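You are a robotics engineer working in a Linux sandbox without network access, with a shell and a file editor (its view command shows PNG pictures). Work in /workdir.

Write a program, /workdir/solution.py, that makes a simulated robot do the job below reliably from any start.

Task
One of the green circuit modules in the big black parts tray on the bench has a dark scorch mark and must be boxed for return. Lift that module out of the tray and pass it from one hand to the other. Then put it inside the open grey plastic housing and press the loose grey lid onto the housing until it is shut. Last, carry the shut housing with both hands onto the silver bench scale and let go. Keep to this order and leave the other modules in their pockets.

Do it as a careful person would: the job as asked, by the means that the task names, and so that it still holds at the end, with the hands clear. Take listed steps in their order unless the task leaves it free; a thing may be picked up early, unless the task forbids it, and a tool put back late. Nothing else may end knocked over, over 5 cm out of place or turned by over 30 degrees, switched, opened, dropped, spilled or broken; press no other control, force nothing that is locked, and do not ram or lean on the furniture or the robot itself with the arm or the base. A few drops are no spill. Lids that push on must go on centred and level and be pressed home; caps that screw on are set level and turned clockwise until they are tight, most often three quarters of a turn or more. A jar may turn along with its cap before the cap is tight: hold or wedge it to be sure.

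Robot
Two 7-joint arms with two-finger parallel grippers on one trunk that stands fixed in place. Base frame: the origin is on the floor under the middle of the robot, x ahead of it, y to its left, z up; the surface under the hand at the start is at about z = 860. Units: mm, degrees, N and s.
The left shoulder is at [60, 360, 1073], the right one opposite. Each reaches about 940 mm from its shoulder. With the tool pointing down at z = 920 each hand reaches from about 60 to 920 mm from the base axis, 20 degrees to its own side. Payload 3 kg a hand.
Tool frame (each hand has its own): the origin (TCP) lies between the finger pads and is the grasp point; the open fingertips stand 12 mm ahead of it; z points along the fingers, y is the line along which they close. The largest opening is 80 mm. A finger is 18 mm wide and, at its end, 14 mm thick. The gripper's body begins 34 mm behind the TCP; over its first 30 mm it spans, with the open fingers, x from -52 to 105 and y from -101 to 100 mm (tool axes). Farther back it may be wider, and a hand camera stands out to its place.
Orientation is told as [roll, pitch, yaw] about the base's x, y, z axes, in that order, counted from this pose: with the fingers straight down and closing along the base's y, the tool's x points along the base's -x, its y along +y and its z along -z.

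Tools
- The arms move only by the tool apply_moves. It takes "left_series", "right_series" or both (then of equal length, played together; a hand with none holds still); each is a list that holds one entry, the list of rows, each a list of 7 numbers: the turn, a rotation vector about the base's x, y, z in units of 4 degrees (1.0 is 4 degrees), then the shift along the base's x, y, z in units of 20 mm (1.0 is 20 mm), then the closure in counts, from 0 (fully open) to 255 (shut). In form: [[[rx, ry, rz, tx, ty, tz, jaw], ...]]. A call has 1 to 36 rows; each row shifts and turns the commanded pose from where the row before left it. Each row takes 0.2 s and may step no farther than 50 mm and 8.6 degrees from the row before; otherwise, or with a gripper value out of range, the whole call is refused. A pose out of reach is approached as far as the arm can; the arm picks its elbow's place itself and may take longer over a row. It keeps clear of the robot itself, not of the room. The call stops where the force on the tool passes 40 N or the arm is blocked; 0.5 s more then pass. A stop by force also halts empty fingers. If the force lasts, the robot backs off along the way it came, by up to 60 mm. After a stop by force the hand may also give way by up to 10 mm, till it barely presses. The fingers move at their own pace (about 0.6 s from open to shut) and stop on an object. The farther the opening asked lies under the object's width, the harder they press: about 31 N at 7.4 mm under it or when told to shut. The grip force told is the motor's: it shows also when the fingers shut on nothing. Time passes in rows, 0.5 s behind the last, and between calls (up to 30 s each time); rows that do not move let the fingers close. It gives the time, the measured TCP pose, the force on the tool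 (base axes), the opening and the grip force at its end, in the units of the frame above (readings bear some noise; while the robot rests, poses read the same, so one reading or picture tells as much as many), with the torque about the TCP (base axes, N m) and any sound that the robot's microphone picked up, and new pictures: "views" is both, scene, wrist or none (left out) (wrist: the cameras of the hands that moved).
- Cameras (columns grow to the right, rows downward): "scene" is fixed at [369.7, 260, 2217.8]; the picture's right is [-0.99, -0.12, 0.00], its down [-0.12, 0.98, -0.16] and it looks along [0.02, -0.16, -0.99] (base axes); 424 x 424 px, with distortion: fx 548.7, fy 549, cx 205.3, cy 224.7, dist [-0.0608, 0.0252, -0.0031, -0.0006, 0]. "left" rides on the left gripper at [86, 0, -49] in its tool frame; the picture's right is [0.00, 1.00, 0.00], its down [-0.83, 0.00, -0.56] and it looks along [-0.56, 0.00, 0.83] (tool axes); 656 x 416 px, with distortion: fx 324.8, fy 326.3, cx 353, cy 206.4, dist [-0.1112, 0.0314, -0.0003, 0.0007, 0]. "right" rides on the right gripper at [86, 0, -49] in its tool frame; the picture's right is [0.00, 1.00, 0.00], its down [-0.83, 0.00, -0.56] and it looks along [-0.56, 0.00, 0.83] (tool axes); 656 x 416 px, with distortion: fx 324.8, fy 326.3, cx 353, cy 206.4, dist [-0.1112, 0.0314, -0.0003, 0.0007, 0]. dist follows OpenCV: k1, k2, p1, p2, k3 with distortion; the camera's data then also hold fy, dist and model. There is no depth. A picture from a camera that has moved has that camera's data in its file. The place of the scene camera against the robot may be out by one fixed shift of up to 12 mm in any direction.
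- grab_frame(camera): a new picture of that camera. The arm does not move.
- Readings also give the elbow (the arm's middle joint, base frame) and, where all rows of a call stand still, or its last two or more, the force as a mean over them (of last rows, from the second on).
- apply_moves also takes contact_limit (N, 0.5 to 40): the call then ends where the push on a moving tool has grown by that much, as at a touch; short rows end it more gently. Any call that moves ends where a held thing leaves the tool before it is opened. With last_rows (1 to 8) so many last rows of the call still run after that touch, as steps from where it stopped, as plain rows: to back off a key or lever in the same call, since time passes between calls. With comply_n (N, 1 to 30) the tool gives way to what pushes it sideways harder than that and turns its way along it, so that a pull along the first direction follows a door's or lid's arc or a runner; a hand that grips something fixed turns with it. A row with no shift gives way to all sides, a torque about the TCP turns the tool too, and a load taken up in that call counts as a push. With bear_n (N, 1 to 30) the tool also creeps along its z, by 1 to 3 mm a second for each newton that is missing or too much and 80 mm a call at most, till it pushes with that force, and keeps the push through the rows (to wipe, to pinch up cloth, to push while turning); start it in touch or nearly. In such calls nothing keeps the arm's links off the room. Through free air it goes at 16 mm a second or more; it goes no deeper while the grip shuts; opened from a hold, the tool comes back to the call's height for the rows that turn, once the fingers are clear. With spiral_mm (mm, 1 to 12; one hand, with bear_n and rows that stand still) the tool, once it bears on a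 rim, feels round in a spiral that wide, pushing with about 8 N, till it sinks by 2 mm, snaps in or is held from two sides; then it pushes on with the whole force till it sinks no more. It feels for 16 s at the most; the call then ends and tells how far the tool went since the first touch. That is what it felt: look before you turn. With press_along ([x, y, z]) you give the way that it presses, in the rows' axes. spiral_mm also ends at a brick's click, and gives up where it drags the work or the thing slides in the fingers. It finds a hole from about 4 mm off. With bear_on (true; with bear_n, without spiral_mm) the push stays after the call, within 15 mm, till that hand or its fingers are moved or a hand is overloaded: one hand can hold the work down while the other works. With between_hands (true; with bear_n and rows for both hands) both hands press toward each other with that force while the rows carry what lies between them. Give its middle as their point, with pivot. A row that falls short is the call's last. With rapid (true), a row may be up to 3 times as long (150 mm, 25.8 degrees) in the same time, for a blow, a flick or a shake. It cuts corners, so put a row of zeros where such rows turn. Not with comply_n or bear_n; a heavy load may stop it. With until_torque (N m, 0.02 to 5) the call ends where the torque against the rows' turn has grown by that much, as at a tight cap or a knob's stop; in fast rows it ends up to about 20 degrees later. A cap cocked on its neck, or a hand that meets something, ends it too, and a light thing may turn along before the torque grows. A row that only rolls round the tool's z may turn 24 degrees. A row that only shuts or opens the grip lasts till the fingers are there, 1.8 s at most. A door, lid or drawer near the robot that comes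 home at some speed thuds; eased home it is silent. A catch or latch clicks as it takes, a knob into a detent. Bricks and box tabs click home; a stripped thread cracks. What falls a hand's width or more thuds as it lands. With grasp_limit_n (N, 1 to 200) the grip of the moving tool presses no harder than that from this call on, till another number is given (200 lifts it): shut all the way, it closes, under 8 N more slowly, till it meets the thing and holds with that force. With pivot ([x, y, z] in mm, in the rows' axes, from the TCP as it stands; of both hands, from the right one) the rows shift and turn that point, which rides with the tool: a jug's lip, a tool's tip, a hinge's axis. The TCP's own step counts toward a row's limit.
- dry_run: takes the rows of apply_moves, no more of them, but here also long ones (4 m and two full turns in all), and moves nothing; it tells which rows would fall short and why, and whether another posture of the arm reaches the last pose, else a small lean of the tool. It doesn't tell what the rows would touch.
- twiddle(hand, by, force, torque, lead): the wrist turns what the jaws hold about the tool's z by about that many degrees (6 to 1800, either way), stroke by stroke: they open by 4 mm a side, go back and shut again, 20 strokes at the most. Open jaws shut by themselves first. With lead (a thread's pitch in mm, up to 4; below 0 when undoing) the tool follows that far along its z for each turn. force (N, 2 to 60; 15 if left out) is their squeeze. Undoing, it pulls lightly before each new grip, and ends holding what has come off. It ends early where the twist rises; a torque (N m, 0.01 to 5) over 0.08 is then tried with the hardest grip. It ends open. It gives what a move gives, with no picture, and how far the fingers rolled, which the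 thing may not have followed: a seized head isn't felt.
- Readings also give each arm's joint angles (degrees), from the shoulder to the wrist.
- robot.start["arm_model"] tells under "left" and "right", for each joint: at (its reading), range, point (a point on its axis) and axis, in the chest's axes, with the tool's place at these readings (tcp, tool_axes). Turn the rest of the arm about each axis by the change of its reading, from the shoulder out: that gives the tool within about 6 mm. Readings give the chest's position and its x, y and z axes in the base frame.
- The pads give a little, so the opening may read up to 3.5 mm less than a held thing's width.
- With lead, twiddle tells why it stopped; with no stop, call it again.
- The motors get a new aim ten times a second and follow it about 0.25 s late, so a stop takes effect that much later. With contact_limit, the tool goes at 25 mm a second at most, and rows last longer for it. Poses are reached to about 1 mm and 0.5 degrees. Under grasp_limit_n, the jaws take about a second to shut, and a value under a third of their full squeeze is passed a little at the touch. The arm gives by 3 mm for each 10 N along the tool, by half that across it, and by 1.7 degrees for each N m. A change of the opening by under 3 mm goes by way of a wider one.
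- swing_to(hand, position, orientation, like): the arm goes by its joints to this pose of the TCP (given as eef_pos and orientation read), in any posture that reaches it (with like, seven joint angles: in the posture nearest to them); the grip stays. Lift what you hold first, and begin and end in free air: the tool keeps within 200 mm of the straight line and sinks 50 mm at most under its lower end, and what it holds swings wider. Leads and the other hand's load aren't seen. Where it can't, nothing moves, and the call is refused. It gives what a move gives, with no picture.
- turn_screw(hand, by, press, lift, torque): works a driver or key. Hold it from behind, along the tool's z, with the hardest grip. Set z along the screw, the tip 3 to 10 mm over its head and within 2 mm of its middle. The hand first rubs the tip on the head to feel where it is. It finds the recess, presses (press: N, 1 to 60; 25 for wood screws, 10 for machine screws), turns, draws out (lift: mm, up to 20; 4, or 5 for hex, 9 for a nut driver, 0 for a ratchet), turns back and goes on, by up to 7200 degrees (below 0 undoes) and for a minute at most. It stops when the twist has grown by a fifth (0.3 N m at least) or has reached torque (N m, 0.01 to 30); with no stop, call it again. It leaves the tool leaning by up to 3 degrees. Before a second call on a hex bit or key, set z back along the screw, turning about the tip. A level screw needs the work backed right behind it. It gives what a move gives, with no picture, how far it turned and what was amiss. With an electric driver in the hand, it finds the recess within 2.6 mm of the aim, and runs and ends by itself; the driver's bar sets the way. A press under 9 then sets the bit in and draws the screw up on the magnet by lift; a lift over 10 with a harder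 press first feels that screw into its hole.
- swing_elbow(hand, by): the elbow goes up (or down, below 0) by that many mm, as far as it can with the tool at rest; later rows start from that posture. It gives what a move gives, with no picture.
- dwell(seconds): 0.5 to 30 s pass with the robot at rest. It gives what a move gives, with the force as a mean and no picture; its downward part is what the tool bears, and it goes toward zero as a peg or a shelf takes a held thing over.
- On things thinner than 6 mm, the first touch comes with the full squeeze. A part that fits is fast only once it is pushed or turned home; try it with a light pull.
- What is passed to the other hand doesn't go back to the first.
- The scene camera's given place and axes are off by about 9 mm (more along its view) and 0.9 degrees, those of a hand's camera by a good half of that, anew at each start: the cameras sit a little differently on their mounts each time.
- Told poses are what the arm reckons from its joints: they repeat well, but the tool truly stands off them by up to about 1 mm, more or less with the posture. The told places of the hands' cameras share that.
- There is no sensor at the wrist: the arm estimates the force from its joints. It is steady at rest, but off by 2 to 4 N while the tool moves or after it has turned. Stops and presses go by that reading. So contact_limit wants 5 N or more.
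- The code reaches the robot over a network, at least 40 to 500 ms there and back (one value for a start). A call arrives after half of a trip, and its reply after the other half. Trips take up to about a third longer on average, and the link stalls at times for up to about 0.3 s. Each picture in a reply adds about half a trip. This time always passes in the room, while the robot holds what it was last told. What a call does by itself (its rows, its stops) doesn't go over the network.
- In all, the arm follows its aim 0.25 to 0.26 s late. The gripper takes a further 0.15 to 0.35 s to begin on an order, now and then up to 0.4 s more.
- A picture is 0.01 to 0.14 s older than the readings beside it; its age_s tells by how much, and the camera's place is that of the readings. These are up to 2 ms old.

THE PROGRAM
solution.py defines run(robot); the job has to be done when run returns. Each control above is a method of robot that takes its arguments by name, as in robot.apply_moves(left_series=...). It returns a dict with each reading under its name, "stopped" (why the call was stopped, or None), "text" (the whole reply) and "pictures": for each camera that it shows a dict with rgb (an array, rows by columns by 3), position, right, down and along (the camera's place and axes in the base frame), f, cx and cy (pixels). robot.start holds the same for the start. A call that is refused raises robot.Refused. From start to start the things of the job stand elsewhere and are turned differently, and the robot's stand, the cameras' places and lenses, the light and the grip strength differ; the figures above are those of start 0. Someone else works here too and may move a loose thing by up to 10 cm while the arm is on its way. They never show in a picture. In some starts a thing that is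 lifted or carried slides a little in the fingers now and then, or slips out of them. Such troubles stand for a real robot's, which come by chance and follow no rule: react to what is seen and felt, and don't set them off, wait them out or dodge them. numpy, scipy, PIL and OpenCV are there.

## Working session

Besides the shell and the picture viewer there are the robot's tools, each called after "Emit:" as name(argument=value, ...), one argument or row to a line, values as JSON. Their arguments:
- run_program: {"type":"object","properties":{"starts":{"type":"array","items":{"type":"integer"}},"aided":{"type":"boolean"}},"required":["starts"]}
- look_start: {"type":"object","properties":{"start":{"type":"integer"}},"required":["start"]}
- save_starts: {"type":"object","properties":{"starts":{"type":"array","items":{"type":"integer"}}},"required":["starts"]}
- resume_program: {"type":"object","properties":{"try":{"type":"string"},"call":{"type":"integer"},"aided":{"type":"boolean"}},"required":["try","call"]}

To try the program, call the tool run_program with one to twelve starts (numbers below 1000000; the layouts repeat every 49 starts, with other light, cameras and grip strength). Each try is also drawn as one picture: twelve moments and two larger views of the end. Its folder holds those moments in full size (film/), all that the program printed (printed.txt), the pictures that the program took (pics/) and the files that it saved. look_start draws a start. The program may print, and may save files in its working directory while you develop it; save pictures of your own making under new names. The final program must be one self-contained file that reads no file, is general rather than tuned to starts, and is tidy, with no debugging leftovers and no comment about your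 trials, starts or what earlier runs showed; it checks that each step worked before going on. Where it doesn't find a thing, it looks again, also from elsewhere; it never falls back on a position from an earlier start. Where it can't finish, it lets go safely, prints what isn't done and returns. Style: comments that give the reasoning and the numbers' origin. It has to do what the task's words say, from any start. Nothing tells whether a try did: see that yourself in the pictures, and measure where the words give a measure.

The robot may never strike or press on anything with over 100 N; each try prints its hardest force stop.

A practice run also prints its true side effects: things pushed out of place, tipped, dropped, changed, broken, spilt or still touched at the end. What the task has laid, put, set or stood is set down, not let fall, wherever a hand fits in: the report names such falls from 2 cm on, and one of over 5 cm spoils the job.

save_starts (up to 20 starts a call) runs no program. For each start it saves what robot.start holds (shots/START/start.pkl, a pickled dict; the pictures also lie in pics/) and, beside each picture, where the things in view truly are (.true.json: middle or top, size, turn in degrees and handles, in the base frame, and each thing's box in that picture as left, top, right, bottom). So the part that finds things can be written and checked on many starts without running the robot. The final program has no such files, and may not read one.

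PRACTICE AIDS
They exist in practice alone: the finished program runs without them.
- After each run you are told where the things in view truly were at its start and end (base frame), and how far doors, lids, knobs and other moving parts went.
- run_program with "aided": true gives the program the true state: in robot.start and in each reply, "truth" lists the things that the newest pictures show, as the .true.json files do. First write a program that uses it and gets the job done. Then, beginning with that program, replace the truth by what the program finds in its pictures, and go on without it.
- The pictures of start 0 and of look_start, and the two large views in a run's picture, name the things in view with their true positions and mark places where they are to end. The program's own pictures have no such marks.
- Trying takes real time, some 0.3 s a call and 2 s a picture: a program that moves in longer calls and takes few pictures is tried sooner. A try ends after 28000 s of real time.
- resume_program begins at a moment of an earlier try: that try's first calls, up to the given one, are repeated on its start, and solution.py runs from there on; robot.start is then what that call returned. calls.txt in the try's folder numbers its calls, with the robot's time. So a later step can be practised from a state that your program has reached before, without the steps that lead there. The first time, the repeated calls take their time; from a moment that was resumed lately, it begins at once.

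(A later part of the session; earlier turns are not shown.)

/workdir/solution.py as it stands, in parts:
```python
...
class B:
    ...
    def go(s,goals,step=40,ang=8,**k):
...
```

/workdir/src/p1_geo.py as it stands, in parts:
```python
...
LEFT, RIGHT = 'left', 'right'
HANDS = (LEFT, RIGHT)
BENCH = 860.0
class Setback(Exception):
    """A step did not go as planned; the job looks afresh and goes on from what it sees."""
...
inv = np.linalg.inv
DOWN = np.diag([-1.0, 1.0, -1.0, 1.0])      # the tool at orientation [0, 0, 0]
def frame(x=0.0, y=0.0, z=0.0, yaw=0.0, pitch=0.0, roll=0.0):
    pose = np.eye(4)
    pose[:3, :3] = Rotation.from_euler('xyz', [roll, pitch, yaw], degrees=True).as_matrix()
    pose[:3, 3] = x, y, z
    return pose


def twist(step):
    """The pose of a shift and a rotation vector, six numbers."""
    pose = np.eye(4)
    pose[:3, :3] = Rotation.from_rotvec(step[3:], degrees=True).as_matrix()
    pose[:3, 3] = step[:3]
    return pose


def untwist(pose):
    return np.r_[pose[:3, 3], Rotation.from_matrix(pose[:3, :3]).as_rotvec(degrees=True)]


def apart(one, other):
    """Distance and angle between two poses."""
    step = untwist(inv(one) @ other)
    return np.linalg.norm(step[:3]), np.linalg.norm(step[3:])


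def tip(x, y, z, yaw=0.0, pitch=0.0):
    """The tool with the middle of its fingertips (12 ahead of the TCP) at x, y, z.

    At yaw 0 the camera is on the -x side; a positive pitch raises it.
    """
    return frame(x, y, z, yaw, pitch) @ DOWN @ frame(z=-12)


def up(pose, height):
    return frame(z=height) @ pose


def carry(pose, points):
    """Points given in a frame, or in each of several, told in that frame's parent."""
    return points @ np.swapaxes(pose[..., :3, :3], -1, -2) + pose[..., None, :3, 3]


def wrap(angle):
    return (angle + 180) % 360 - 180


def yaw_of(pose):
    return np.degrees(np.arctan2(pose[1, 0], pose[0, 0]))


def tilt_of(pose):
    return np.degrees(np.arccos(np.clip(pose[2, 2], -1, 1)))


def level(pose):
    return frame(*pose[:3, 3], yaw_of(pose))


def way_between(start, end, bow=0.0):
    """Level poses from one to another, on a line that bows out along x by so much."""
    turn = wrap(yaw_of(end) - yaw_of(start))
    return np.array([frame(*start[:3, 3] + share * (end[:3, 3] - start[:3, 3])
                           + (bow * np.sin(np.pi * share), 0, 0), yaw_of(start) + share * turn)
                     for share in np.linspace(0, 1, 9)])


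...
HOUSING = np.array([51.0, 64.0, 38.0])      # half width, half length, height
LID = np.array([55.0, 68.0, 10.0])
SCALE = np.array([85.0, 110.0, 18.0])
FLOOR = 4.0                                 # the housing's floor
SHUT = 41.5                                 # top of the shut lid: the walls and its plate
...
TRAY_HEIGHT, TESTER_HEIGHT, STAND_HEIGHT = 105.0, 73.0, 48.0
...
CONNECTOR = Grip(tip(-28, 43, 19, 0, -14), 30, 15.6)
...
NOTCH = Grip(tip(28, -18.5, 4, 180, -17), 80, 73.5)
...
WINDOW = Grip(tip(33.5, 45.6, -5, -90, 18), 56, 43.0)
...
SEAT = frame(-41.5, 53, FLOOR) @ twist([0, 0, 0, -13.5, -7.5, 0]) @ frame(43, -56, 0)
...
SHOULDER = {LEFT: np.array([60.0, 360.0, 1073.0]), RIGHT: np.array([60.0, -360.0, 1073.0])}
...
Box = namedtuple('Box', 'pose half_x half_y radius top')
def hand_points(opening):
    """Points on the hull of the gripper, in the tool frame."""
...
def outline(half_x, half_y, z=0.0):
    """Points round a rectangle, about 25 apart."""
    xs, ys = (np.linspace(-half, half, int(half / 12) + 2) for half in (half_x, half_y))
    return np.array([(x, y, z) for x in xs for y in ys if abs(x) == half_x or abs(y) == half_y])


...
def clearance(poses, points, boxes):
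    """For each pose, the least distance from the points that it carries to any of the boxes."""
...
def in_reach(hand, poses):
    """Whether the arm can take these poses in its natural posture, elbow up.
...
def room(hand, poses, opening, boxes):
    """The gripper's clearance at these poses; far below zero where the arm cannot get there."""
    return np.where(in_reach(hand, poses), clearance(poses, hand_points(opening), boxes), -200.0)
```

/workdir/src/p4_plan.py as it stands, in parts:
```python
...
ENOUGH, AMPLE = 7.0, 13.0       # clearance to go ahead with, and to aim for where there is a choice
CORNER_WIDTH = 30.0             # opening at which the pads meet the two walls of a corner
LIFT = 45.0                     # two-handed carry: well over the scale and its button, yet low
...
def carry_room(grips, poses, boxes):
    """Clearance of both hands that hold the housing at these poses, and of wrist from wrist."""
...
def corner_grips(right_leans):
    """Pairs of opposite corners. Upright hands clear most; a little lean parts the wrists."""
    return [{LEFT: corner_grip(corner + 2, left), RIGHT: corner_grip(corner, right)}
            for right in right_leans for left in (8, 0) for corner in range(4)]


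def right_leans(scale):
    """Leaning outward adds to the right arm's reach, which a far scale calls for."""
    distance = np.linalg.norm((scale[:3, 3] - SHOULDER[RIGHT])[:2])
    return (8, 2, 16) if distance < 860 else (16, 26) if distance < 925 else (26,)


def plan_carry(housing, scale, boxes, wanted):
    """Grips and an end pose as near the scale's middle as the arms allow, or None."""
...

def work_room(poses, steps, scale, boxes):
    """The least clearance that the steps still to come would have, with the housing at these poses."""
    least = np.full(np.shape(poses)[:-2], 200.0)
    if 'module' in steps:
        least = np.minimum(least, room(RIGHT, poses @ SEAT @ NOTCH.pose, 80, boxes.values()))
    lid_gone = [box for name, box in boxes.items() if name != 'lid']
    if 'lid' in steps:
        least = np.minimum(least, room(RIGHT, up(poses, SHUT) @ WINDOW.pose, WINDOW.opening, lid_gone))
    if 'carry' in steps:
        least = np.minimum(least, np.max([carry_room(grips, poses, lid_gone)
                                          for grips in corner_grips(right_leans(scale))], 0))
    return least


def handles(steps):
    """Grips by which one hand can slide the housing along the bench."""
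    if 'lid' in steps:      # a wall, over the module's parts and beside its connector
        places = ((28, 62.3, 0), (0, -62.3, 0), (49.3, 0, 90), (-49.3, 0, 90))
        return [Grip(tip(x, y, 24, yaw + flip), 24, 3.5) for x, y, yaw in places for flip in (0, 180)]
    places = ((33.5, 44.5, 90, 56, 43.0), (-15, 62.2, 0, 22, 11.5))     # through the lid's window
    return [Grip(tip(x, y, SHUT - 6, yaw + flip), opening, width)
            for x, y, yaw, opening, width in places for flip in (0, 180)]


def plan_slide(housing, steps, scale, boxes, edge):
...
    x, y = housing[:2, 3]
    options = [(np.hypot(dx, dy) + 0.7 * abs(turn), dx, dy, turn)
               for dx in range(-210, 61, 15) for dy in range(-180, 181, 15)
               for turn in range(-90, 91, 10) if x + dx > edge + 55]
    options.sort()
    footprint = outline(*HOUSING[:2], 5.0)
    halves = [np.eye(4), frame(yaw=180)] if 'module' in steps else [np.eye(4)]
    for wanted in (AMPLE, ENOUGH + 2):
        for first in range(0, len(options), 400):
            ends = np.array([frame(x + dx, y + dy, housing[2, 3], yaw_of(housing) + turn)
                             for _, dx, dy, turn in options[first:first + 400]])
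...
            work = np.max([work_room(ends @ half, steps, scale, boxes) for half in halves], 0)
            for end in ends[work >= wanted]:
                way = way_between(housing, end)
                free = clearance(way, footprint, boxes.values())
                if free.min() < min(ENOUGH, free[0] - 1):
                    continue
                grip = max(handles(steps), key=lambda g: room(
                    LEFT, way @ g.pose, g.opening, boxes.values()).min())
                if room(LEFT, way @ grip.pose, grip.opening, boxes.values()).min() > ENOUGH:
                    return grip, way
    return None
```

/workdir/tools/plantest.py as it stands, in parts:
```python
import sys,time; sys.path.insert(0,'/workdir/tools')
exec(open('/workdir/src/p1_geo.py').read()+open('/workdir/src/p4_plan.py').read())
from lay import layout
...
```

```bash
cd /workdir/src
python3 - <<'E'
p='p4_plan.py'; s=open(p).read()
a=s.index("def work_room"); b=s.index("def handles")
s=s[:a]+'''def work_room(poses, steps, scale, boxes):
    """The least clearance that these steps would have, for each of several poses of the housing."""
    lid_gone = [box for name, box in boxes.items() if name != 'lid']
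    rooms = {
        'module': lambda at: room(RIGHT, at @ SEAT @ NOTCH.pose, NOTCH.opening, boxes.values()),
        'lid': lambda at: room(RIGHT, up(at, SHUT) @ WINDOW.pose, WINDOW.opening, lid_gone),
        'carry': lambda at: np.max([carry_room(grips, at, lid_gone)
                                    for grips in corner_grips(right_leans(scale))], 0)}
    least = np.full(len(poses), 200.0)
    for step in steps:
        alive = least > 0
        least[alive] = np.minimum(least[alive], rooms[step](poses[alive]))
    return least


'''+s[b:]
a=s.index("def plan_slide")
s=s[:a]+'''def plan_slide(housing, steps, scale, boxes, edge, wanted):
    """The shortest slide along the bench that makes room for the steps: (grip, way) or None."""
    x, y = housing[:2, 3]
    options = sorted((np.hypot(dx, dy) + 0.7 * abs(turn), dx, dy, turn)
                     for dx in range(-192, 61, 12) for dy in range(-156, 157, 12)
                     for turn in range(-90, 91, 10) if x + dx > edge + 55)
    footprint = outline(*HOUSING[:2], 5.0)
    halves = [np.eye(4), frame(yaw=180)] if 'module' in steps else [np.eye(4)]
    for first in range(0, len(options), 300):
        ends = np.array([frame(x + dx, y + dy, housing[2, 3], yaw_of(housing) + turn)
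                         for _, dx, dy, turn in options[first:first + 300]])
        ends = ends[clearance(ends, footprint, boxes.values()) > wanted]
        work = np.max([work_room(ends @ half, steps, scale, boxes) for half in halves], 0)
        for end in ends[work >= wanted]:
            way = way_between(housing, end)
            free = clearance(way, footprint, boxes.values())
            if free.min() < min(ENOUGH, free[0] - 1):
                continue
            grips = handles(lid_on='lid' not in steps and 'module' not in steps)
            rooms = [room(LEFT, way @ grip.pose, grip.opening, boxes.values()).min() for grip in grips]
            if max(rooms) > ENOUGH:
                return grips[np.argmax(rooms)], way
    return None
'''
s=s.replace("def handles(steps):","def handles(lid_on):").replace("    if 'lid' in steps:      # a wall","    if not lid_on:      # a wall")
open(p,'w').write(s)
E
cat > p2_arms.py <<'E'


# ---------------------------------------------------------------- moving the arms

def split(hand, pose):
    """An orientation as a lean (rotation vector) and a yaw that lies in the last joint's range."""
    along = pose[:3, 2]
    axis = np.cross([0, 0, -1], along)
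    sine = np.linalg.norm(axis)
    lean = axis / max(sine, 1e-9) * np.degrees(np.arctan2(sine, -along[2]))
    bearing = pose[:2, 3] - SHOULDER[hand][:2]
    middle = np.degrees(np.arctan2(bearing[1], bearing[0])) + (-45 if hand == LEFT else 45)
    yaw = yaw_of(twist([0, 0, 0, *-lean]) @ pose @ DOWN)
    return np.r_[lean, middle + wrap(yaw - middle)]


def join(place, angles):
    return twist([*place, *angles[:3]]) @ frame(yaw=angles[3]) @ DOWN


class Arms:
    """Turns poses into rows, and keeps the latest readings."""

    def __init__(self, robot):
        self.robot = robot
        self.now = robot.start
        self.jaw = {hand: 0 for hand in HANDS}

    def pose(self, hand):
        roll, pitch, yaw = self.now[hand + '_orientation']
        return frame(*self.now[hand + '_eef_pos'], yaw, pitch, roll) @ DOWN

    def width(self, hand):
        return self.now[hand + '_gripper_width']

    def rows(self, ways, step):
        """Rows through each hand's poses, at most step mm and 7.5 degrees (of 8.6 allowed) each."""
        rows = {hand: [] for hand in ways}
        for leg in range(len(next(iter(ways.values()))) - 1):
            ends = {hand: [np.r_[pose[:3, 3], split(hand, pose)] for pose in way[leg:leg + 2]]
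                    for hand, way in ways.items()}
            count = int(np.ceil(max(max(np.linalg.norm((b - a)[:3]) / step,
                                        (np.linalg.norm((b - a)[3:6]) + abs((b - a)[6])) / 7.5)
                                    for a, b in ends.values())))
            for hand, (a, b) in ends.items():
                poses = [join(point[:3], point[3:]) for point in np.linspace(a, b, count + 1)]
                for before, after in zip(poses, poses[1:]):
                    turn = untwist(after @ inv(before))[3:]
                    shift = after[:3, 3] - before[:3, 3]
                    rows[hand].append([*(turn / 4).tolist(), *(shift / 20).tolist(), self.jaw[hand]])
        return rows

    def play(self, rows, **options):
        """Plays rows, 36 to a call, and tells why the robot stopped early, if it did."""
        for first in range(0, len(next(iter(rows.values()))), 36):
            series = {hand + '_series': [rows[hand][first:first + 36]] for hand in rows}
            self.now = self.robot.apply_moves(**series, **options)
            if self.now['stopped']:
                return self.now['stopped']
        return None

    def move(self, ways, step=40):
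        """Takes each hand through its poses, where nothing is to be met."""
        stopped = self.play(self.rows({hand: [self.pose(hand), *ways[hand]] for hand in ways}, step))
        if stopped:
            raise Setback(f'a move was stopped ({stopped})')
        for hand, way in ways.items():
            distance, angle = apart(self.pose(hand), way[-1])
            if distance > 8 or angle > 4:
                raise Setback(f'the {hand} hand fell short by {distance:.0f} mm')

    def feel(self, ways, limit=6, step=5):
        """Goes slowly through the poses, till a touch. Returns how many mm were left to go."""
        self.play(self.rows({hand: [self.pose(hand), *ways[hand]] for hand in ways}, step),
                  contact_limit=limit)
        return max(apart(self.pose(hand), way[-1])[0] for hand, way in ways.items())

    def jaws(self, openings, squeeze=200):
        """Sets the openings (0: shut and squeeze). The fingers need up to 0.75 + 0.6 s for it."""
        for hand, opening in openings.items():
            self.jaw[hand] = round(255 * (1 - opening / 80))
        self.play({hand: [[0] * 6 + [self.jaw[hand]]] * 6 for hand in openings}, grasp_limit_n=squeeze)
E
cat > p3_sight.py <<'E'


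class Sight:
    def __init__(self, robot):
        self.robot = robot
E
cat > p5_job.py <<'E'


# ---------------------------------------------------------------- the job

TRAVEL = BENCH + TRAY_HEIGHT + 25       # what is higher than this passes over all on the bench
PARK = {LEFT: tip(420, 530, 1100), RIGHT: tip(420, -500, 1100)}
SIGHT_HEIGHT = {'module': 15, 'housing': 30, 'lid': 0, 'shut housing': 35, 'scale': 18}
OTHER = {LEFT: RIGHT, RIGHT: LEFT}
CAMERA = np.array([86.0, 0.0, -49.0])   # in the tool frame; it looks 34 degrees toward the fingers


def view(target, distance, yaw, tilt):
    """The tool pose from which the camera sees the target, so many degrees off straight down.

    The target comes 5 degrees over the picture's middle, away from the fingers.
    """
    tool = frame(yaw=yaw, pitch=34 - tilt) @ DOWN
    sight = (frame(yaw=yaw, pitch=5 - tilt) @ DOWN)[:3, 2]
    return frame(*target - distance * sight - tool[:3, :3] @ CAMERA) @ tool


class Job:
    def __init__(self, robot):
        self.arms = Arms(robot)
        self.sight = Sight(robot)
        self.at = {}                                # where each thing was last seen
        self.fixed = {}                             # boxes of the tray, the tester, the lid's stand
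        self.edge = None                            # x of the bench's near edge
        self.held = {hand: None for hand in HANDS}  # (name, grip) of what each hand holds
        self.passed = False                         # whether the module has changed hands
        self.steps = ['module', 'lid', 'carry']     # what is still to do

    # ------------------------------------------------------------ getting about

    def boxes(self, *without):
        boxes = dict(self.fixed)
        boxes['scale'] = Box(self.at['scale'], *SCALE[:2] - 15, 15, BENCH + SCALE[2] + 3)
        if 'lid' in self.steps and not self.holds(RIGHT, 'lid'):
            boxes['lid'] = Box(level(self.at['lid']), *LID[:2], 0, self.at['lid'][2, 3])
        boxes['housing'] = Box(level(self.at['housing']), *HOUSING[:2], 0, BENCH + HOUSING[2])
        return {name: box for name, box in boxes.items() if name not in without}

    def holds(self, hand, name):
        return self.held[hand] is not None and self.held[hand][0] == name

    def raised(self, hand, pose):
        """The pose lifted, if need be, till the gripper and what hangs from it can travel."""
        lowest = carry(pose, hand_points(80))[:, 2].min() - (25 if self.held[hand] else 0)
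        return up(pose, max(0, TRAVEL - lowest))

    def travel(self, goals):
        """Up, across and down. A hand that is not needed gets out of the way first."""
        for hand in HANDS:
            if hand not in goals and not self.held[hand]:
                self.park(hand)
        self.fly(goals)

    def fly(self, goals):
        self.arms.move({hand: [self.raised(hand, self.arms.pose(hand)), self.raised(hand, goal), goal]
                        for hand, goal in goals.items()},
                       step=25 if any(self.held[hand] for hand in goals) else 45)

    def park(self, hand):
        if apart(self.arms.pose(hand), PARK[hand])[0] > 20:
            self.fly({hand: PARK[hand]})

    # ------------------------------------------------------------ looking

    def look_at(self, hand, name, distance, yaws, tilts=(0, 15, 30, 45)):
        """A picture of where the thing was last seen, from the first of these views in reach."""
        target = carry(self.at[name.split()[-1]], np.array([[0, 0, SIGHT_HEIGHT[name]]]))[0]
        for tilt, yaw in itertools.product(tilts, yaws):
            pose = view(target, distance, yaw, tilt)
            if in_reach(hand, pose):
                self.travel({hand: pose})
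                return self.sight.shot(hand, self.arms)
        raise Setback(f'the {hand} camera cannot get a view of the {name}')

    def locate(self, hand, name):
        """Finds a thing that lies free: close by where it was, else from farther off and all round."""
        if not self.held[hand] and self.arms.width(hand) < 70:
            self.arms.jaws({hand: 80})
        side = -1 if hand == LEFT else 1
        near = 300 if name == 'scale' else 210
        for yaw in (0, 60 * side, 120 * side):
            found = self.sight.find(name, self.look_at(hand, name, near, (yaw, yaw + 30 * side)))
            if found is not None:
                moved = apart(found, self.at[name.split()[-1]])[0]
                self.at[name.split()[-1]] = found
                if moved < 30:      # else it lay too far out in the picture to be measured well
                    return found
            else:
                self.search(name)
        raise Setback(f'the {name} cannot be made out')

    def survey(self, round_=0):
        """Pictures of the whole bench, from each hand that is free."""
        x, yaw = ((450, 0), (520, 0), (400, 20))[round_ % 3]
        goals = {hand: view(np.array([x, y, BENCH]), 480, yaw * side, 8)
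                 for hand, y, side in ((LEFT, 300, -1), (RIGHT, -130, 1)) if not self.held[hand]}
        self.arms.jaws({hand: 80 for hand in goals})
        for hand in HANDS:
            if hand not in goals:
                self.park(hand)
        self.fly(goals)
        return [self.sight.shot(hand, self.arms) for hand in goals]

    def search(self, name):
        for round_ in range(3):
            found = self.sight.find(name, *self.survey(round_))
            if found is not None:
                self.at[name.split()[-1]] = found
                return
        raise Setback(f'the {name} is nowhere to be seen')

    def track(self, hands, name, guess):
        """Checks from where the hands are that a thing is about where it should be; measures it."""
        found = self.sight.track(name, guess, *(self.sight.shot(hand, self.arms) for hand in hands))
        if found is None:
            raise Setback(f'the {name} is not where it was')
        return found

    def get_bearings(self):
        shots = self.survey()
        self.fixed, self.edge = self.sight.furniture(*shots)
        for name in ('housing', 'lid', 'scale', 'module'):
            self.at[name] = self.sight.find(name, *shots)
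            if self.at[name] is None:
                self.search(name)
        self.fixed['stand'] = Box(level(self.at['lid']), 0, 20, 58, BENCH + STAND_HEIGHT)
        for hand, side in ((RIGHT, 1), (LEFT, -1)):
            shots = [self.look_at(hand, 'housing', distance, [yaw * side], [tilt])
                     for distance, yaw, tilt in ((250, 0, 30), (210, 80, 0), (250, 165, 25), (200, 40, 0))]
            self.at['housing'] = self.sight.calibrate(self.at['housing'], *shots)

    # ------------------------------------------------------------ taking hold

    def check_hold(self, hand):
        name, grip = self.held[hand]
        if abs(self.arms.width(hand) - grip.width) > 3:
            self.held[hand] = None
            raise Setback(f'the {hand} hand does not hold the {name}')

    def grasp(self, hand, name, grip, hover=60):
        """Comes down on a thing that has just been located, after a last look from close by."""
        key = name.split()[-1]
        self.arms.jaws({hand: grip.opening})
        self.travel({hand: up(self.at[key] @ grip.pose, hover)})
        self.at[key] = self.track([hand], name, self.at[key])
        goal = self.at[key] @ grip.pose
        self.arms.move({hand: [up(goal, 28)]}, step=15)
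        if self.arms.feel({hand: [up(goal, 20), goal]}) > 3.5:
            raise Setback(f'the fingers met something on their way to the {name}')
        self.arms.jaws({hand: 0})
        self.held[hand] = (name, grip)
        self.check_hold(hand)

    def let_go(self, hand, rise=45):
        opening, self.held[hand] = self.held[hand][1].opening, None
        self.arms.jaws({hand: opening})
        self.arms.move({hand: [up(self.arms.pose(hand), rise)]}, step=12)

    def in_hand(self, hand):
        """Where the held thing is in the tool frame, as the hand's own camera sees it."""
        name, grip = self.held[hand]
        self.check_hold(hand)
        tool = self.arms.pose(hand)
        self.at[name] = self.sight.track_held(name, tool @ inv(grip.pose), self.sight.shot(hand, self.arms))
        return inv(tool) @ self.at[name]

    # ------------------------------------------------------------ making room

    def make_room(self):
        """Slides the housing, if it stands too near something for the hands to work at it."""
        name = 'housing' if 'lid' in self.steps else 'shut housing'
        for _ in range(3):
            housing, scale, boxes = level(self.at['housing']), self.at['scale'], self.boxes('housing')
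            turns = np.array([housing, housing @ frame(yaw=180)][:2 if 'module' in self.steps else 1])
            # Room for all steps at once saves a later slide; in a tight spot, take them one by one.
            for count in range(len(self.steps), 0, -1):
                work = work_room(turns, self.steps[:count], scale, boxes)
                if work.max() >= ENOUGH:
                    self.at['housing'] = turns[work.argmax()]
                    return
                slide = (plan_slide(housing, self.steps[:count], scale, boxes, self.edge, AMPLE) or
                         plan_slide(housing, self.steps[:count], scale, boxes, self.edge, ENOUGH + 2))
                if slide:
                    break
            else:
                break
            grip, way = slide
            self.grasp(LEFT, name, grip, hover=90)
            # Bearing down by a millimetre (3 N) keeps the housing on the bench.
            short = self.arms.feel({LEFT: [up(pose @ grip.pose, -1) for pose in way[1:]]}, limit=15)
            self.at['housing'] = level(self.arms.pose(LEFT) @ inv(grip.pose))
            self.let_go(LEFT)
            if short > 6:
                raise Setback('the housing met something as it slid')
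            self.locate(LEFT, name)
        raise Setback('there is no room to work at the housing')

    # ------------------------------------------------------------ the module

    def pass_over(self):
        """The right hand takes the module from the left, low over the barest part of the bench."""
        spots = np.array([frame(x, y, BENCH, -90) for x in range(int(self.edge) + 80, 560, 20)
                          for y in range(-140, 300, 20)])
        spots = spots[in_reach(LEFT, up(spots, 85) @ CONNECTOR.pose)
                      & in_reach(RIGHT, up(spots, 85) @ NOTCH.pose)]
        bare = np.minimum(clearance(spots, outline(43, 56), self.boxes().values()), 40)
        spot = up(spots[np.argmax(bare - 0.05 * np.abs(spots[:, 1, 3] - 60))], 85)
        self.travel({LEFT: spot @ CONNECTOR.pose})
        module = self.arms.pose(LEFT) @ self.in_hand(LEFT)
        self.arms.jaws({RIGHT: NOTCH.opening})
        self.fly({RIGHT: module @ frame(110, 0, 50) @ NOTCH.pose})
        self.arms.move({RIGHT: [module @ frame(50, 0, 12) @ NOTCH.pose]}, step=15)
        # The open jaws clear the board by only 3 a side, so the right hand aims by its own camera.
        module = self.track([RIGHT], 'module', module)
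        if self.arms.feel({RIGHT: [module @ frame(32) @ NOTCH.pose, module @ NOTCH.pose]}) > 3:
            raise Setback('the right fingers met the module on their way in')
        self.arms.jaws({RIGHT: 0})
        self.held[RIGHT] = ('module', NOTCH)
        self.check_hold(RIGHT)
        self.passed, self.held[LEFT] = True, None
        self.arms.jaws({LEFT: CONNECTOR.opening})
        self.arms.move({LEFT: [module @ frame(-30, 0, 25) @ CONNECTOR.pose,
                               module @ frame(-70, 0, 60) @ CONNECTOR.pose]}, step=12)
        self.check_hold(RIGHT)

    def put_module_in(self):
        grip = self.held[RIGHT][1]
        self.travel({RIGHT: up(self.at['housing'] @ SEAT @ grip.pose, 80)})
        self.at['housing'] = self.track([RIGHT], 'housing', self.at['housing'])
        goal = self.at['housing'] @ SEAT @ inv(self.in_hand(RIGHT))
        self.arms.move({RIGHT: [up(goal, 48)]}, step=12)
        if self.arms.feel({RIGHT: [up(goal, 40), up(goal, -0.5)]}, limit=5, step=4) > 5:
            raise Setback('the module met the housing on its way in')
        self.check_hold(RIGHT)
        self.at['module'] = up(self.at['housing'], FLOOR)
        self.let_go(RIGHT)

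    def box_module(self):
        if not any(self.held.values()):
            self.locate(LEFT, 'housing')
            self.make_room()
            self.locate(LEFT, 'module')
            self.grasp(LEFT, 'module', CONNECTOR)
            self.arms.move({LEFT: [up(self.arms.pose(LEFT), 25)]}, step=6)
        if self.held[LEFT]:
            self.pass_over()
        self.put_module_in()
        self.locate(RIGHT, 'module')
        self.locate(RIGHT, 'housing')

    # ------------------------------------------------------------ the lid

    def shut_lid(self):
        self.make_room()
        if not self.held[RIGHT]:
            self.locate(RIGHT, 'lid')
            self.grasp(RIGHT, 'lid', WINDOW, hover=70)
            self.arms.move({RIGHT: [up(self.arms.pose(RIGHT), 20)]}, step=6)
        self.travel({RIGHT: self.at['housing'] @ frame(0, -60, SHUT + 85) @ WINDOW.pose})
        self.at['housing'] = self.track([RIGHT], 'housing', self.at['housing'])
        grip = inv(self.in_hand(RIGHT))
        shut = up(self.at['housing'], SHUT + 0.8)
        corner = frame(-52, -65, -LID[2])
        tilted = corner @ twist([0, 0, 0, 2.5, -3.1, 0]) @ inv(corner)
        hooked = shut @ frame(-3.5, -3.5, 2.2) @ tilted @ grip
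        self.arms.move({RIGHT: [up(hooked, 50), up(hooked, 18)]}, step=15)
        if self.arms.feel({RIGHT: [up(hooked, 12), hooked]}, step=4) > 3:
            raise Setback('the lid met the housing too soon')
        self.arms.move({RIGHT: [shut @ frame(4, 4, 2.2) @ tilted @ grip]}, step=2)
        self.arms.move({RIGHT: [shut @ frame(6, 6, 1.5) @ grip]}, step=1)
        self.arms.feel({RIGHT: [shut @ frame(6, 6, -3) @ grip]}, step=1)
        self.check_hold(RIGHT)
        self.at['housing'] = self.at['housing'] @ frame(5, 5)
        self.at['lid'] = up(self.at['housing'], SHUT)
        heard = self.arms.now['text']
        self.let_go(RIGHT, rise=25)
        self.arms.jaws({RIGHT: 0})
        press = self.at['lid'] @ tip(0, 0, 0, -90, 18)
        self.arms.move({RIGHT: [up(press, 15)]}, step=15)
        self.arms.feel({RIGHT: [up(press, -8)]}, limit=18, step=3)
        heard += self.arms.now['text']
        self.arms.move({RIGHT: [up(press, 40)]}, step=15)
        if 'snap' not in heard:
            print('no snap')

    # ------------------------------------------------------------ onto the scale

    def weigh(self):
        self.locate(LEFT, 'scale')
        self.locate(RIGHT, 'shut housing')
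        self.make_room()
        housing = self.at['housing']
        boxes = self.boxes('housing')
        plan = plan_carry(housing, self.at['scale'], boxes, ENOUGH) or plan_carry(housing, self.at['scale'], boxes, 3)
        if plan is None:
            raise Setback('there is no way to carry the housing to the scale')
        grips = plan.grips

        def tools(poses):
            return {hand: [pose @ grips[hand] for pose in poses] for hand in HANDS}
        self.arms.jaws({hand: CORNER_WIDTH + 24 for hand in HANDS})
        self.fly({RIGHT: up(housing, 95) @ grips[RIGHT] @ frame(25)})
        self.fly({LEFT: up(housing, 95) @ grips[LEFT] @ frame(25)})
        housing = self.at['housing'] = self.track(HANDS, 'shut housing', housing)
        self.arms.move(tools([up(housing, 50)]), step=15)
        if self.arms.feel(tools([up(housing, 42), housing])) > 3:
            raise Setback('the fingers met something beside the housing')
        self.arms.jaws({hand: 0 for hand in HANDS}, squeeze=12)
        self.arms.play(self.arms.rows(tools([housing, up(housing, LIFT)]), 8))
        way = [up(housing, LIFT), *plan.way[1:]]
        self.arms.play(self.arms.rows(tools(way), 16))
        self.at['scale'] = self.track(HANDS, 'scale', self.at['scale'])
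        self.arms.play(self.arms.rows(tools([way[-1], up(plan.end, -1.5)]), 4))
        self.arms.jaws({hand: CORNER_WIDTH + 24 for hand in HANDS})
        self.arms.move(tools([up(plan.end, 1), up(plan.end, 60)]), step=8)
        self.at['housing'] = plan.end
        self.fly({hand: PARK[hand] for hand in HANDS})
        self.locate(LEFT, 'shut housing')
        self.park(LEFT)


def run(robot):
    job = Job(robot)
    job.get_bearings()
    job.box_module()
    job.steps.pop(0)
    job.shut_lid()
    job.steps.pop(0)
    job.weigh()
E
cat > dev_log.py <<'E'


# ======================= development hooks =======================
import pickle, sys, time, traceback
_f = open('log.txt', 'w')
_print = print
def log(*a): _print(*a, file=_f, flush=True)
def print(*a): _print(*a); log('PRINT', *a)
TRUE = {'module': 'scorched control module', 'housing': 'module housing', 'shut housing': 'module housing', 'lid': 'housing lid', 'scale': 'bench scale'}
def _where():
    out = []; f = sys._getframe(2)
    while f:
        if f.f_code.co_filename == _where.__code__.co_filename and f.f_code.co_name not in ('run', '_run', 'play', '<listcomp>', '<genexpr>', '<dictcomp>'): out.append(f.f_code.co_name)
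        f = f.f_back
    return '.'.join(out[::-1])
class _Proxy:
    def __init__(s, robot): s.r = robot; s.start = robot.start; s.Refused = robot.Refused; s.n = 0; s.truth = None; s.last = robot.start; s.seen = {}
    def __getattr__(s, name):
        fn = getattr(s.r, name)
        def call(**k):
            s.n += 1; r = fn(**k); w = _where()
            if name == 'grab_frame':
                s.truth = r.get('truth'); p = r['pictures'][k['camera']]
                cv2.imwrite(f'c{s.n:03d}.png', p['rgb'][:, :, ::-1])
                pickle.dump({'hand': k['camera'], 'where': w, 'truth': s.truth, 'cam': {a: b for a, b in p.items() if a != 'rgb'},
                             'now': {a: b for a, b in s.last.items() if a not in ('pictures', 'truth')}}, open(f'c{s.n:03d}.pkl', 'wb'))
                t = ''
                for x in s.truth or []:
                    if x['name'] in list(TRUE.values()) + ['duct tape']:
                        v = (x['centre'], x['yaw'], x['tilt'])
                        if s.seen.get(x['name']) != v: t += f" | {x['name'].split()[-1]} {v}"
                        s.seen[x['name']] = v
                log(s.n, 'PIC', k['camera'], w, t)
            elif name == 'apply_moves':
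                s.last = r; hs = [h for h in HANDS if h + '_series' in k]
                extra = ' | '.join(l for l in r['text'].split('chest axes')[1].split('\n')[1:] if l)
                log(s.n, f"t{r['time']:.0f}", w, len(k[hs[0] + '_series'][0]), *[f"{h[0]} {np.round(r[h + '_eef_pos']).astype(int).tolist()} F{np.round(r[h + '_contact_force']).astype(int).tolist()} w{r[h + '_gripper_width']} J{np.round(r[h + '_joint angles']).astype(int).tolist()}" for h in hs], ('STOP ' + str(r['stopped'])) if r['stopped'] else '', extra[:200])
            else: log(s.n, name, w, r['text'][:200])
            return r
        return call
_run = run
def run(robot):
    try: _run(_Proxy(robot))
    except Exception: print(traceback.format_exc()[-900:])
    log('cpu', time.process_time())
E
cat > dev_truth.py <<'E'


_DZ = {'module': -15, 'housing': -19, 'shut housing': -19, 'lid': 5, 'scale': -9}
def _true(robot, name, near=None):
    for t in robot.truth or []:
        if t['name'] == TRUE[name]:
            P = frame(*t['centre'], t['yaw']) @ frame(z=_DZ[name])
            if 'housing' in name and near is not None and abs(wrap(yaw_of(P) - yaw_of(near))) > 90: P = P @ frame(yaw=180)
            return P
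class Sight:
    def __init__(s, robot): s.robot = robot; s.h = None
    def shot(s, hand, arms):
        s.robot.grab_frame(camera=hand); return s.robot.truth
    def _get(s, name, shots, near=None):
        for t in shots:
            s.robot.truth = t; P = _true(s.robot, name, near)
            if P is not None: return P
    def find(s, name, *shots):
        P = s._get(name, shots, s.h)
        if P is not None and 'housing' in name and s.h is None: s.h = P
        return P
    def track(s, name, guess, *shots):
        P = s._get(name, shots, guess)
        if 'housing' in name: s.h = guess
        if P is not None: log('   track', name, np.round(untwist(inv(guess) @ P), 1))
        return P
    def track_held(s, name, guess, shot):
        t = [t for t in shot if t['name'] == TRUE[name]]
        if t: log('   held', name, 'off', np.round(carry(inv(guess), np.array([t[0]['centre']]))[0] + (0, 0, _DZ[name]), 1), 'yaw', round(wrap(t[0]['yaw'] - yaw_of(guess)), 1), 'tilt', t[0]['tilt'], round(tilt_of(guess), 1))
        return guess
    def calibrate(s, guess, *shots): return s._get('housing', shots[::-1], guess)
    def furniture(s, *shots):
        m = s._get('module', shots)[:3, 3]; l = s._get('lid', shots)[:3, 3]
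        return {'tray': Box(frame(m[0] - 94 + 300, m[1] + 160 - 400, 860), 285, 385, 15, 965), 'tester': Box(frame(l[0] + 157 + 150, l[1] + 560 + 130, 860), 150, 130, 0, 933)}, l[0] - 150
E
cat > ../build.sh <<'E'
#!/bin/bash
# build.sh [dev_*.py ...]: solution.py = the parts, plus the named hooks
cd /workdir/src; cat p1_geo.py p2_arms.py p3_sight.py p4_plan.py p5_job.py "$@" > ../solution.py; python3 -m py_compile ../solution.py && wc -l ../solution.py
E
chmod +x ../build.sh; ../build.sh dev_log.py dev_truth.py
```

```text
818 ../solution.py
```

Emit:
run_program(
  starts=[0,4],
  aided=true,
)

```text
start 0: the program ran to its end; ended at 255 s after 118 calls; force stops 0; side effects: none; picture: runs/011_start0/film.png
truly, at the start (base frame, mm): scorched control module middle [684.0, 54.0, 924.0], turned 0.0 degrees; module housing middle [433.0, -11.0, 879.0], turned 92.0 degrees; bench scale middle [409.0, 260.0, 869.0], turned 21.0 degrees; housing lid middle [450.0, -230.0, 913.0], turned -90.0 degrees; bench scale tare button middle [491.0, 200.0, 879.0], slid to -0.0 (shut 0.0, open 2.0); yellow lot label middle [602.0, 79.0, 906.0], turned -90.0 degrees; green test button middle [645.0, 367.0, 921.0], slid to -0.0 (shut 0.0, open 4.0); control module middle [684.0, -267.0, 924.0], turned 0.0 degrees; duct tape middle [430.0, -230.0, 884.0], turned -90.0 degrees; control module middle [684.0, -426.0, 924.0], turned 0.0 degrees; tester lid middle [796.0, 445.0, 963.0], turned to 0.0 degrees (shut 0.0, open 100.0); sprung test probes middle [785.0, 444.0, 935.0], slid to -0.0 (shut 0.0, open 5.0); tester power switch middle [645.0, 525.0, 927.0], turned to 0.0 degrees (shut 0.0, open 90.0); control module middle [787.0, -106.0, 924.0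], turned 0.0 degrees; control module middle [786.0, -426.0, 924.0], turned 0.0 degrees; control module middle [890.0, 53.0, 924.0], turned 0.0 degrees
truly, at the end (base frame, mm): scorched control module middle [405.0, 266.0, 897.0], turned -77.0 degrees; module housing middle [407.0, 263.0, 897.0], turned 103.0 degrees; bench scale middle [409.0, 260.0, 869.0], turned 21.0 degrees; tester power switch middle [645.0, 525.0, 927.0], turned to 0.0 degrees (shut 0.0, open 90.0); housing lid middle [407.0, 263.0, 914.0], turned -77.0 degrees; control module middle [684.0, -426.0, 924.0], turned 0.0 degrees; green test button middle [645.0, 367.0, 921.0], slid to -0.0 (shut 0.0, open 4.0); duct tape middle [430.0, -230.0, 884.0], turned -90.0 degrees; control module middle [684.0, -267.0, 924.0], turned 0.0 degrees; bench scale tare button middle [491.0, 200.0, 879.0], slid to -0.0 (shut 0.0, open 2.0); tester lid middle [796.0, 445.0, 963.0], turned to 0.0 degrees (shut 0.0, open 100.0); sprung test probes middle [785.0, 444.0, 935.0], slid to -0.0 (shut 0.0, open 5.0); control module middle [786.0, -426.0, 924.0], turned 0.0 degrees
truly, parts that move: bench scale tare button slides from 0 (shut) to 2 (open) mm: -0 at the start, -0 to -0 on the way, -0 at the end; green test button slides from 0 (shut) to 4 (open) mm: -0 at the start, -0 to -0 on the way, -0 at the end; tester lid turns from 0 (shut) to 100 (open) degrees: 0 at the start, 0 to 0 on the way, 0 at the end; sprung test probes slides from 0 (shut) to 5 (open) mm: -0 at the start, -0 to -0 on the way, -0 at the end; tester power switch turns from 0 (shut) to 90 (open) degrees: 0 at the start, 0 to 0 on the way, 0 at the end; right bench drawer slides from 0 (shut) to 220 (open) mm: 0 at the start, 0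 to 0 on the way, 0 at the end

start 4: the program ran to its end; ended at 9 s after 7 calls; force stops 0; side effects: none; picture: runs/011_start4/film.png
truly, at the start (base frame, mm): scorched control module middle [689.0, 120.0, 924.0], turned 0.0 degrees; module housing middle [509.0, 74.0, 879.0], turned 93.0 degrees; bench scale middle [454.0, 374.0, 869.0], turned -163.0 degrees; green test button middle [695.0, 367.0, 921.0], slid to -0.0 (shut 0.0, open 4.0); housing lid middle [500.0, -230.0, 913.0], turned -90.0 degrees; control module middle [689.0, -201.0, 924.0], turned 0.0 degrees; duct tape middle [480.0, -230.0, 884.0], turned -90.0 degrees; tester power switch middle [695.0, 525.0, 927.0], turned to 0.0 degrees (shut 0.0, open 90.0); yellow lot label middle [607.0, 145.0, 906.0], turned -90.0 degrees; control module middle [792.0, -40.0, 924.0], turned 0.0 degrees; control module middle [689.0, -360.0, 924.0], turned 0.0 degrees; tester lid middle [846.0, 445.0, 963.0], turned to 0.0 degrees (shut 0.0, open 100.0); sprung test probes middle [835.0, 444.0, 935.0], slid to -0.0 (shut 0.0, open 5.0); control module middle [791.0, -360.0, 924.0], turned 0.0 degrees; control module middle [896.0, -201.0, 924.0], turned 0.0 degrees
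truly, at the end (base frame, mm): scorched control module middle [689.0, 120.0, 924.0], turned 0.0 degrees; module housing middle [509.0, 74.0, 879.0], turned 93.0 degrees; bench scale middle [454.0, 374.0, 869.0], turned -163.0 degrees; yellow lot label middle [607.0, 145.0, 906.0], turned -90.0 degrees; bench scale tare button middle [377.0, 441.0, 879.0], slid to -0.0 (shut 0.0, open 2.0); tester power switch middle [695.0, 525.0, 927.0], turned to 0.0 degrees (shut 0.0, open 90.0); housing lid middle [500.0, -230.0, 913.0], turned -90.0 degrees; duct tape middle [480.0, -230.0, 884.0], turned -90.0 degrees; control module middle [792.0, -40.0, 924.0], turned 0.0 degrees; control module middle [689.0, -201.0, 924.0], turned 0.0 degrees; green test button middle [695.0, 367.0, 921.0], slid to -0.0 (shut 0.0, open 4.0); control module middle [895.0, 119.0, 924.0], turned 0.0 degrees
truly, parts that move: green test button slides from 0 (shut) to 4 (open) mm: -0 at the start, -0 to -0 on the way, -0 at the end; tester power switch turns from 0 (shut) to 90 (open) degrees: 0 at the start, 0 to 0 on the way, 0 at the end; tester lid turns from 0 (shut) to 100 (open) degrees: 0 at the start, 0 to 0 on the way, 0 at the end; sprung test probes slides from 0 (shut) to 5 (open) mm: -0 at the start, -0 to -0 on the way, -0 at the end; bench scale tare button slides from 0 (shut) to 2 (open) mm: -0 at the start, -0 to -0 on the way, -0 at the end
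Traceback (most recent call last):
  File "solution.py", line 782, in run
    try: _run(_Proxy(robot))
         ~~~~^^^^^^^^^^^^^^^
  File "solution.py", line 734, in run
    job.get_bearings()
    ~~~~~~~~~~~~~~~~^^
  File "solution.py", line 538, in get_bearings
    shots = [self.look_at(hand, 'housing', distance, [yaw * side], [tilt])
             ~~~~~~~~~~~~^^^^^^^^^^^^^^^^^^^^^^^^^^^^^^^^^^^^^^^^^^^^^^^^^
  File "solution.py", line 483, in look_at
    raise Setback(f'the {hand} camera cannot get a view of the {name}')
<run_path>.Setback: the right camera cannot get a view of the housing
```

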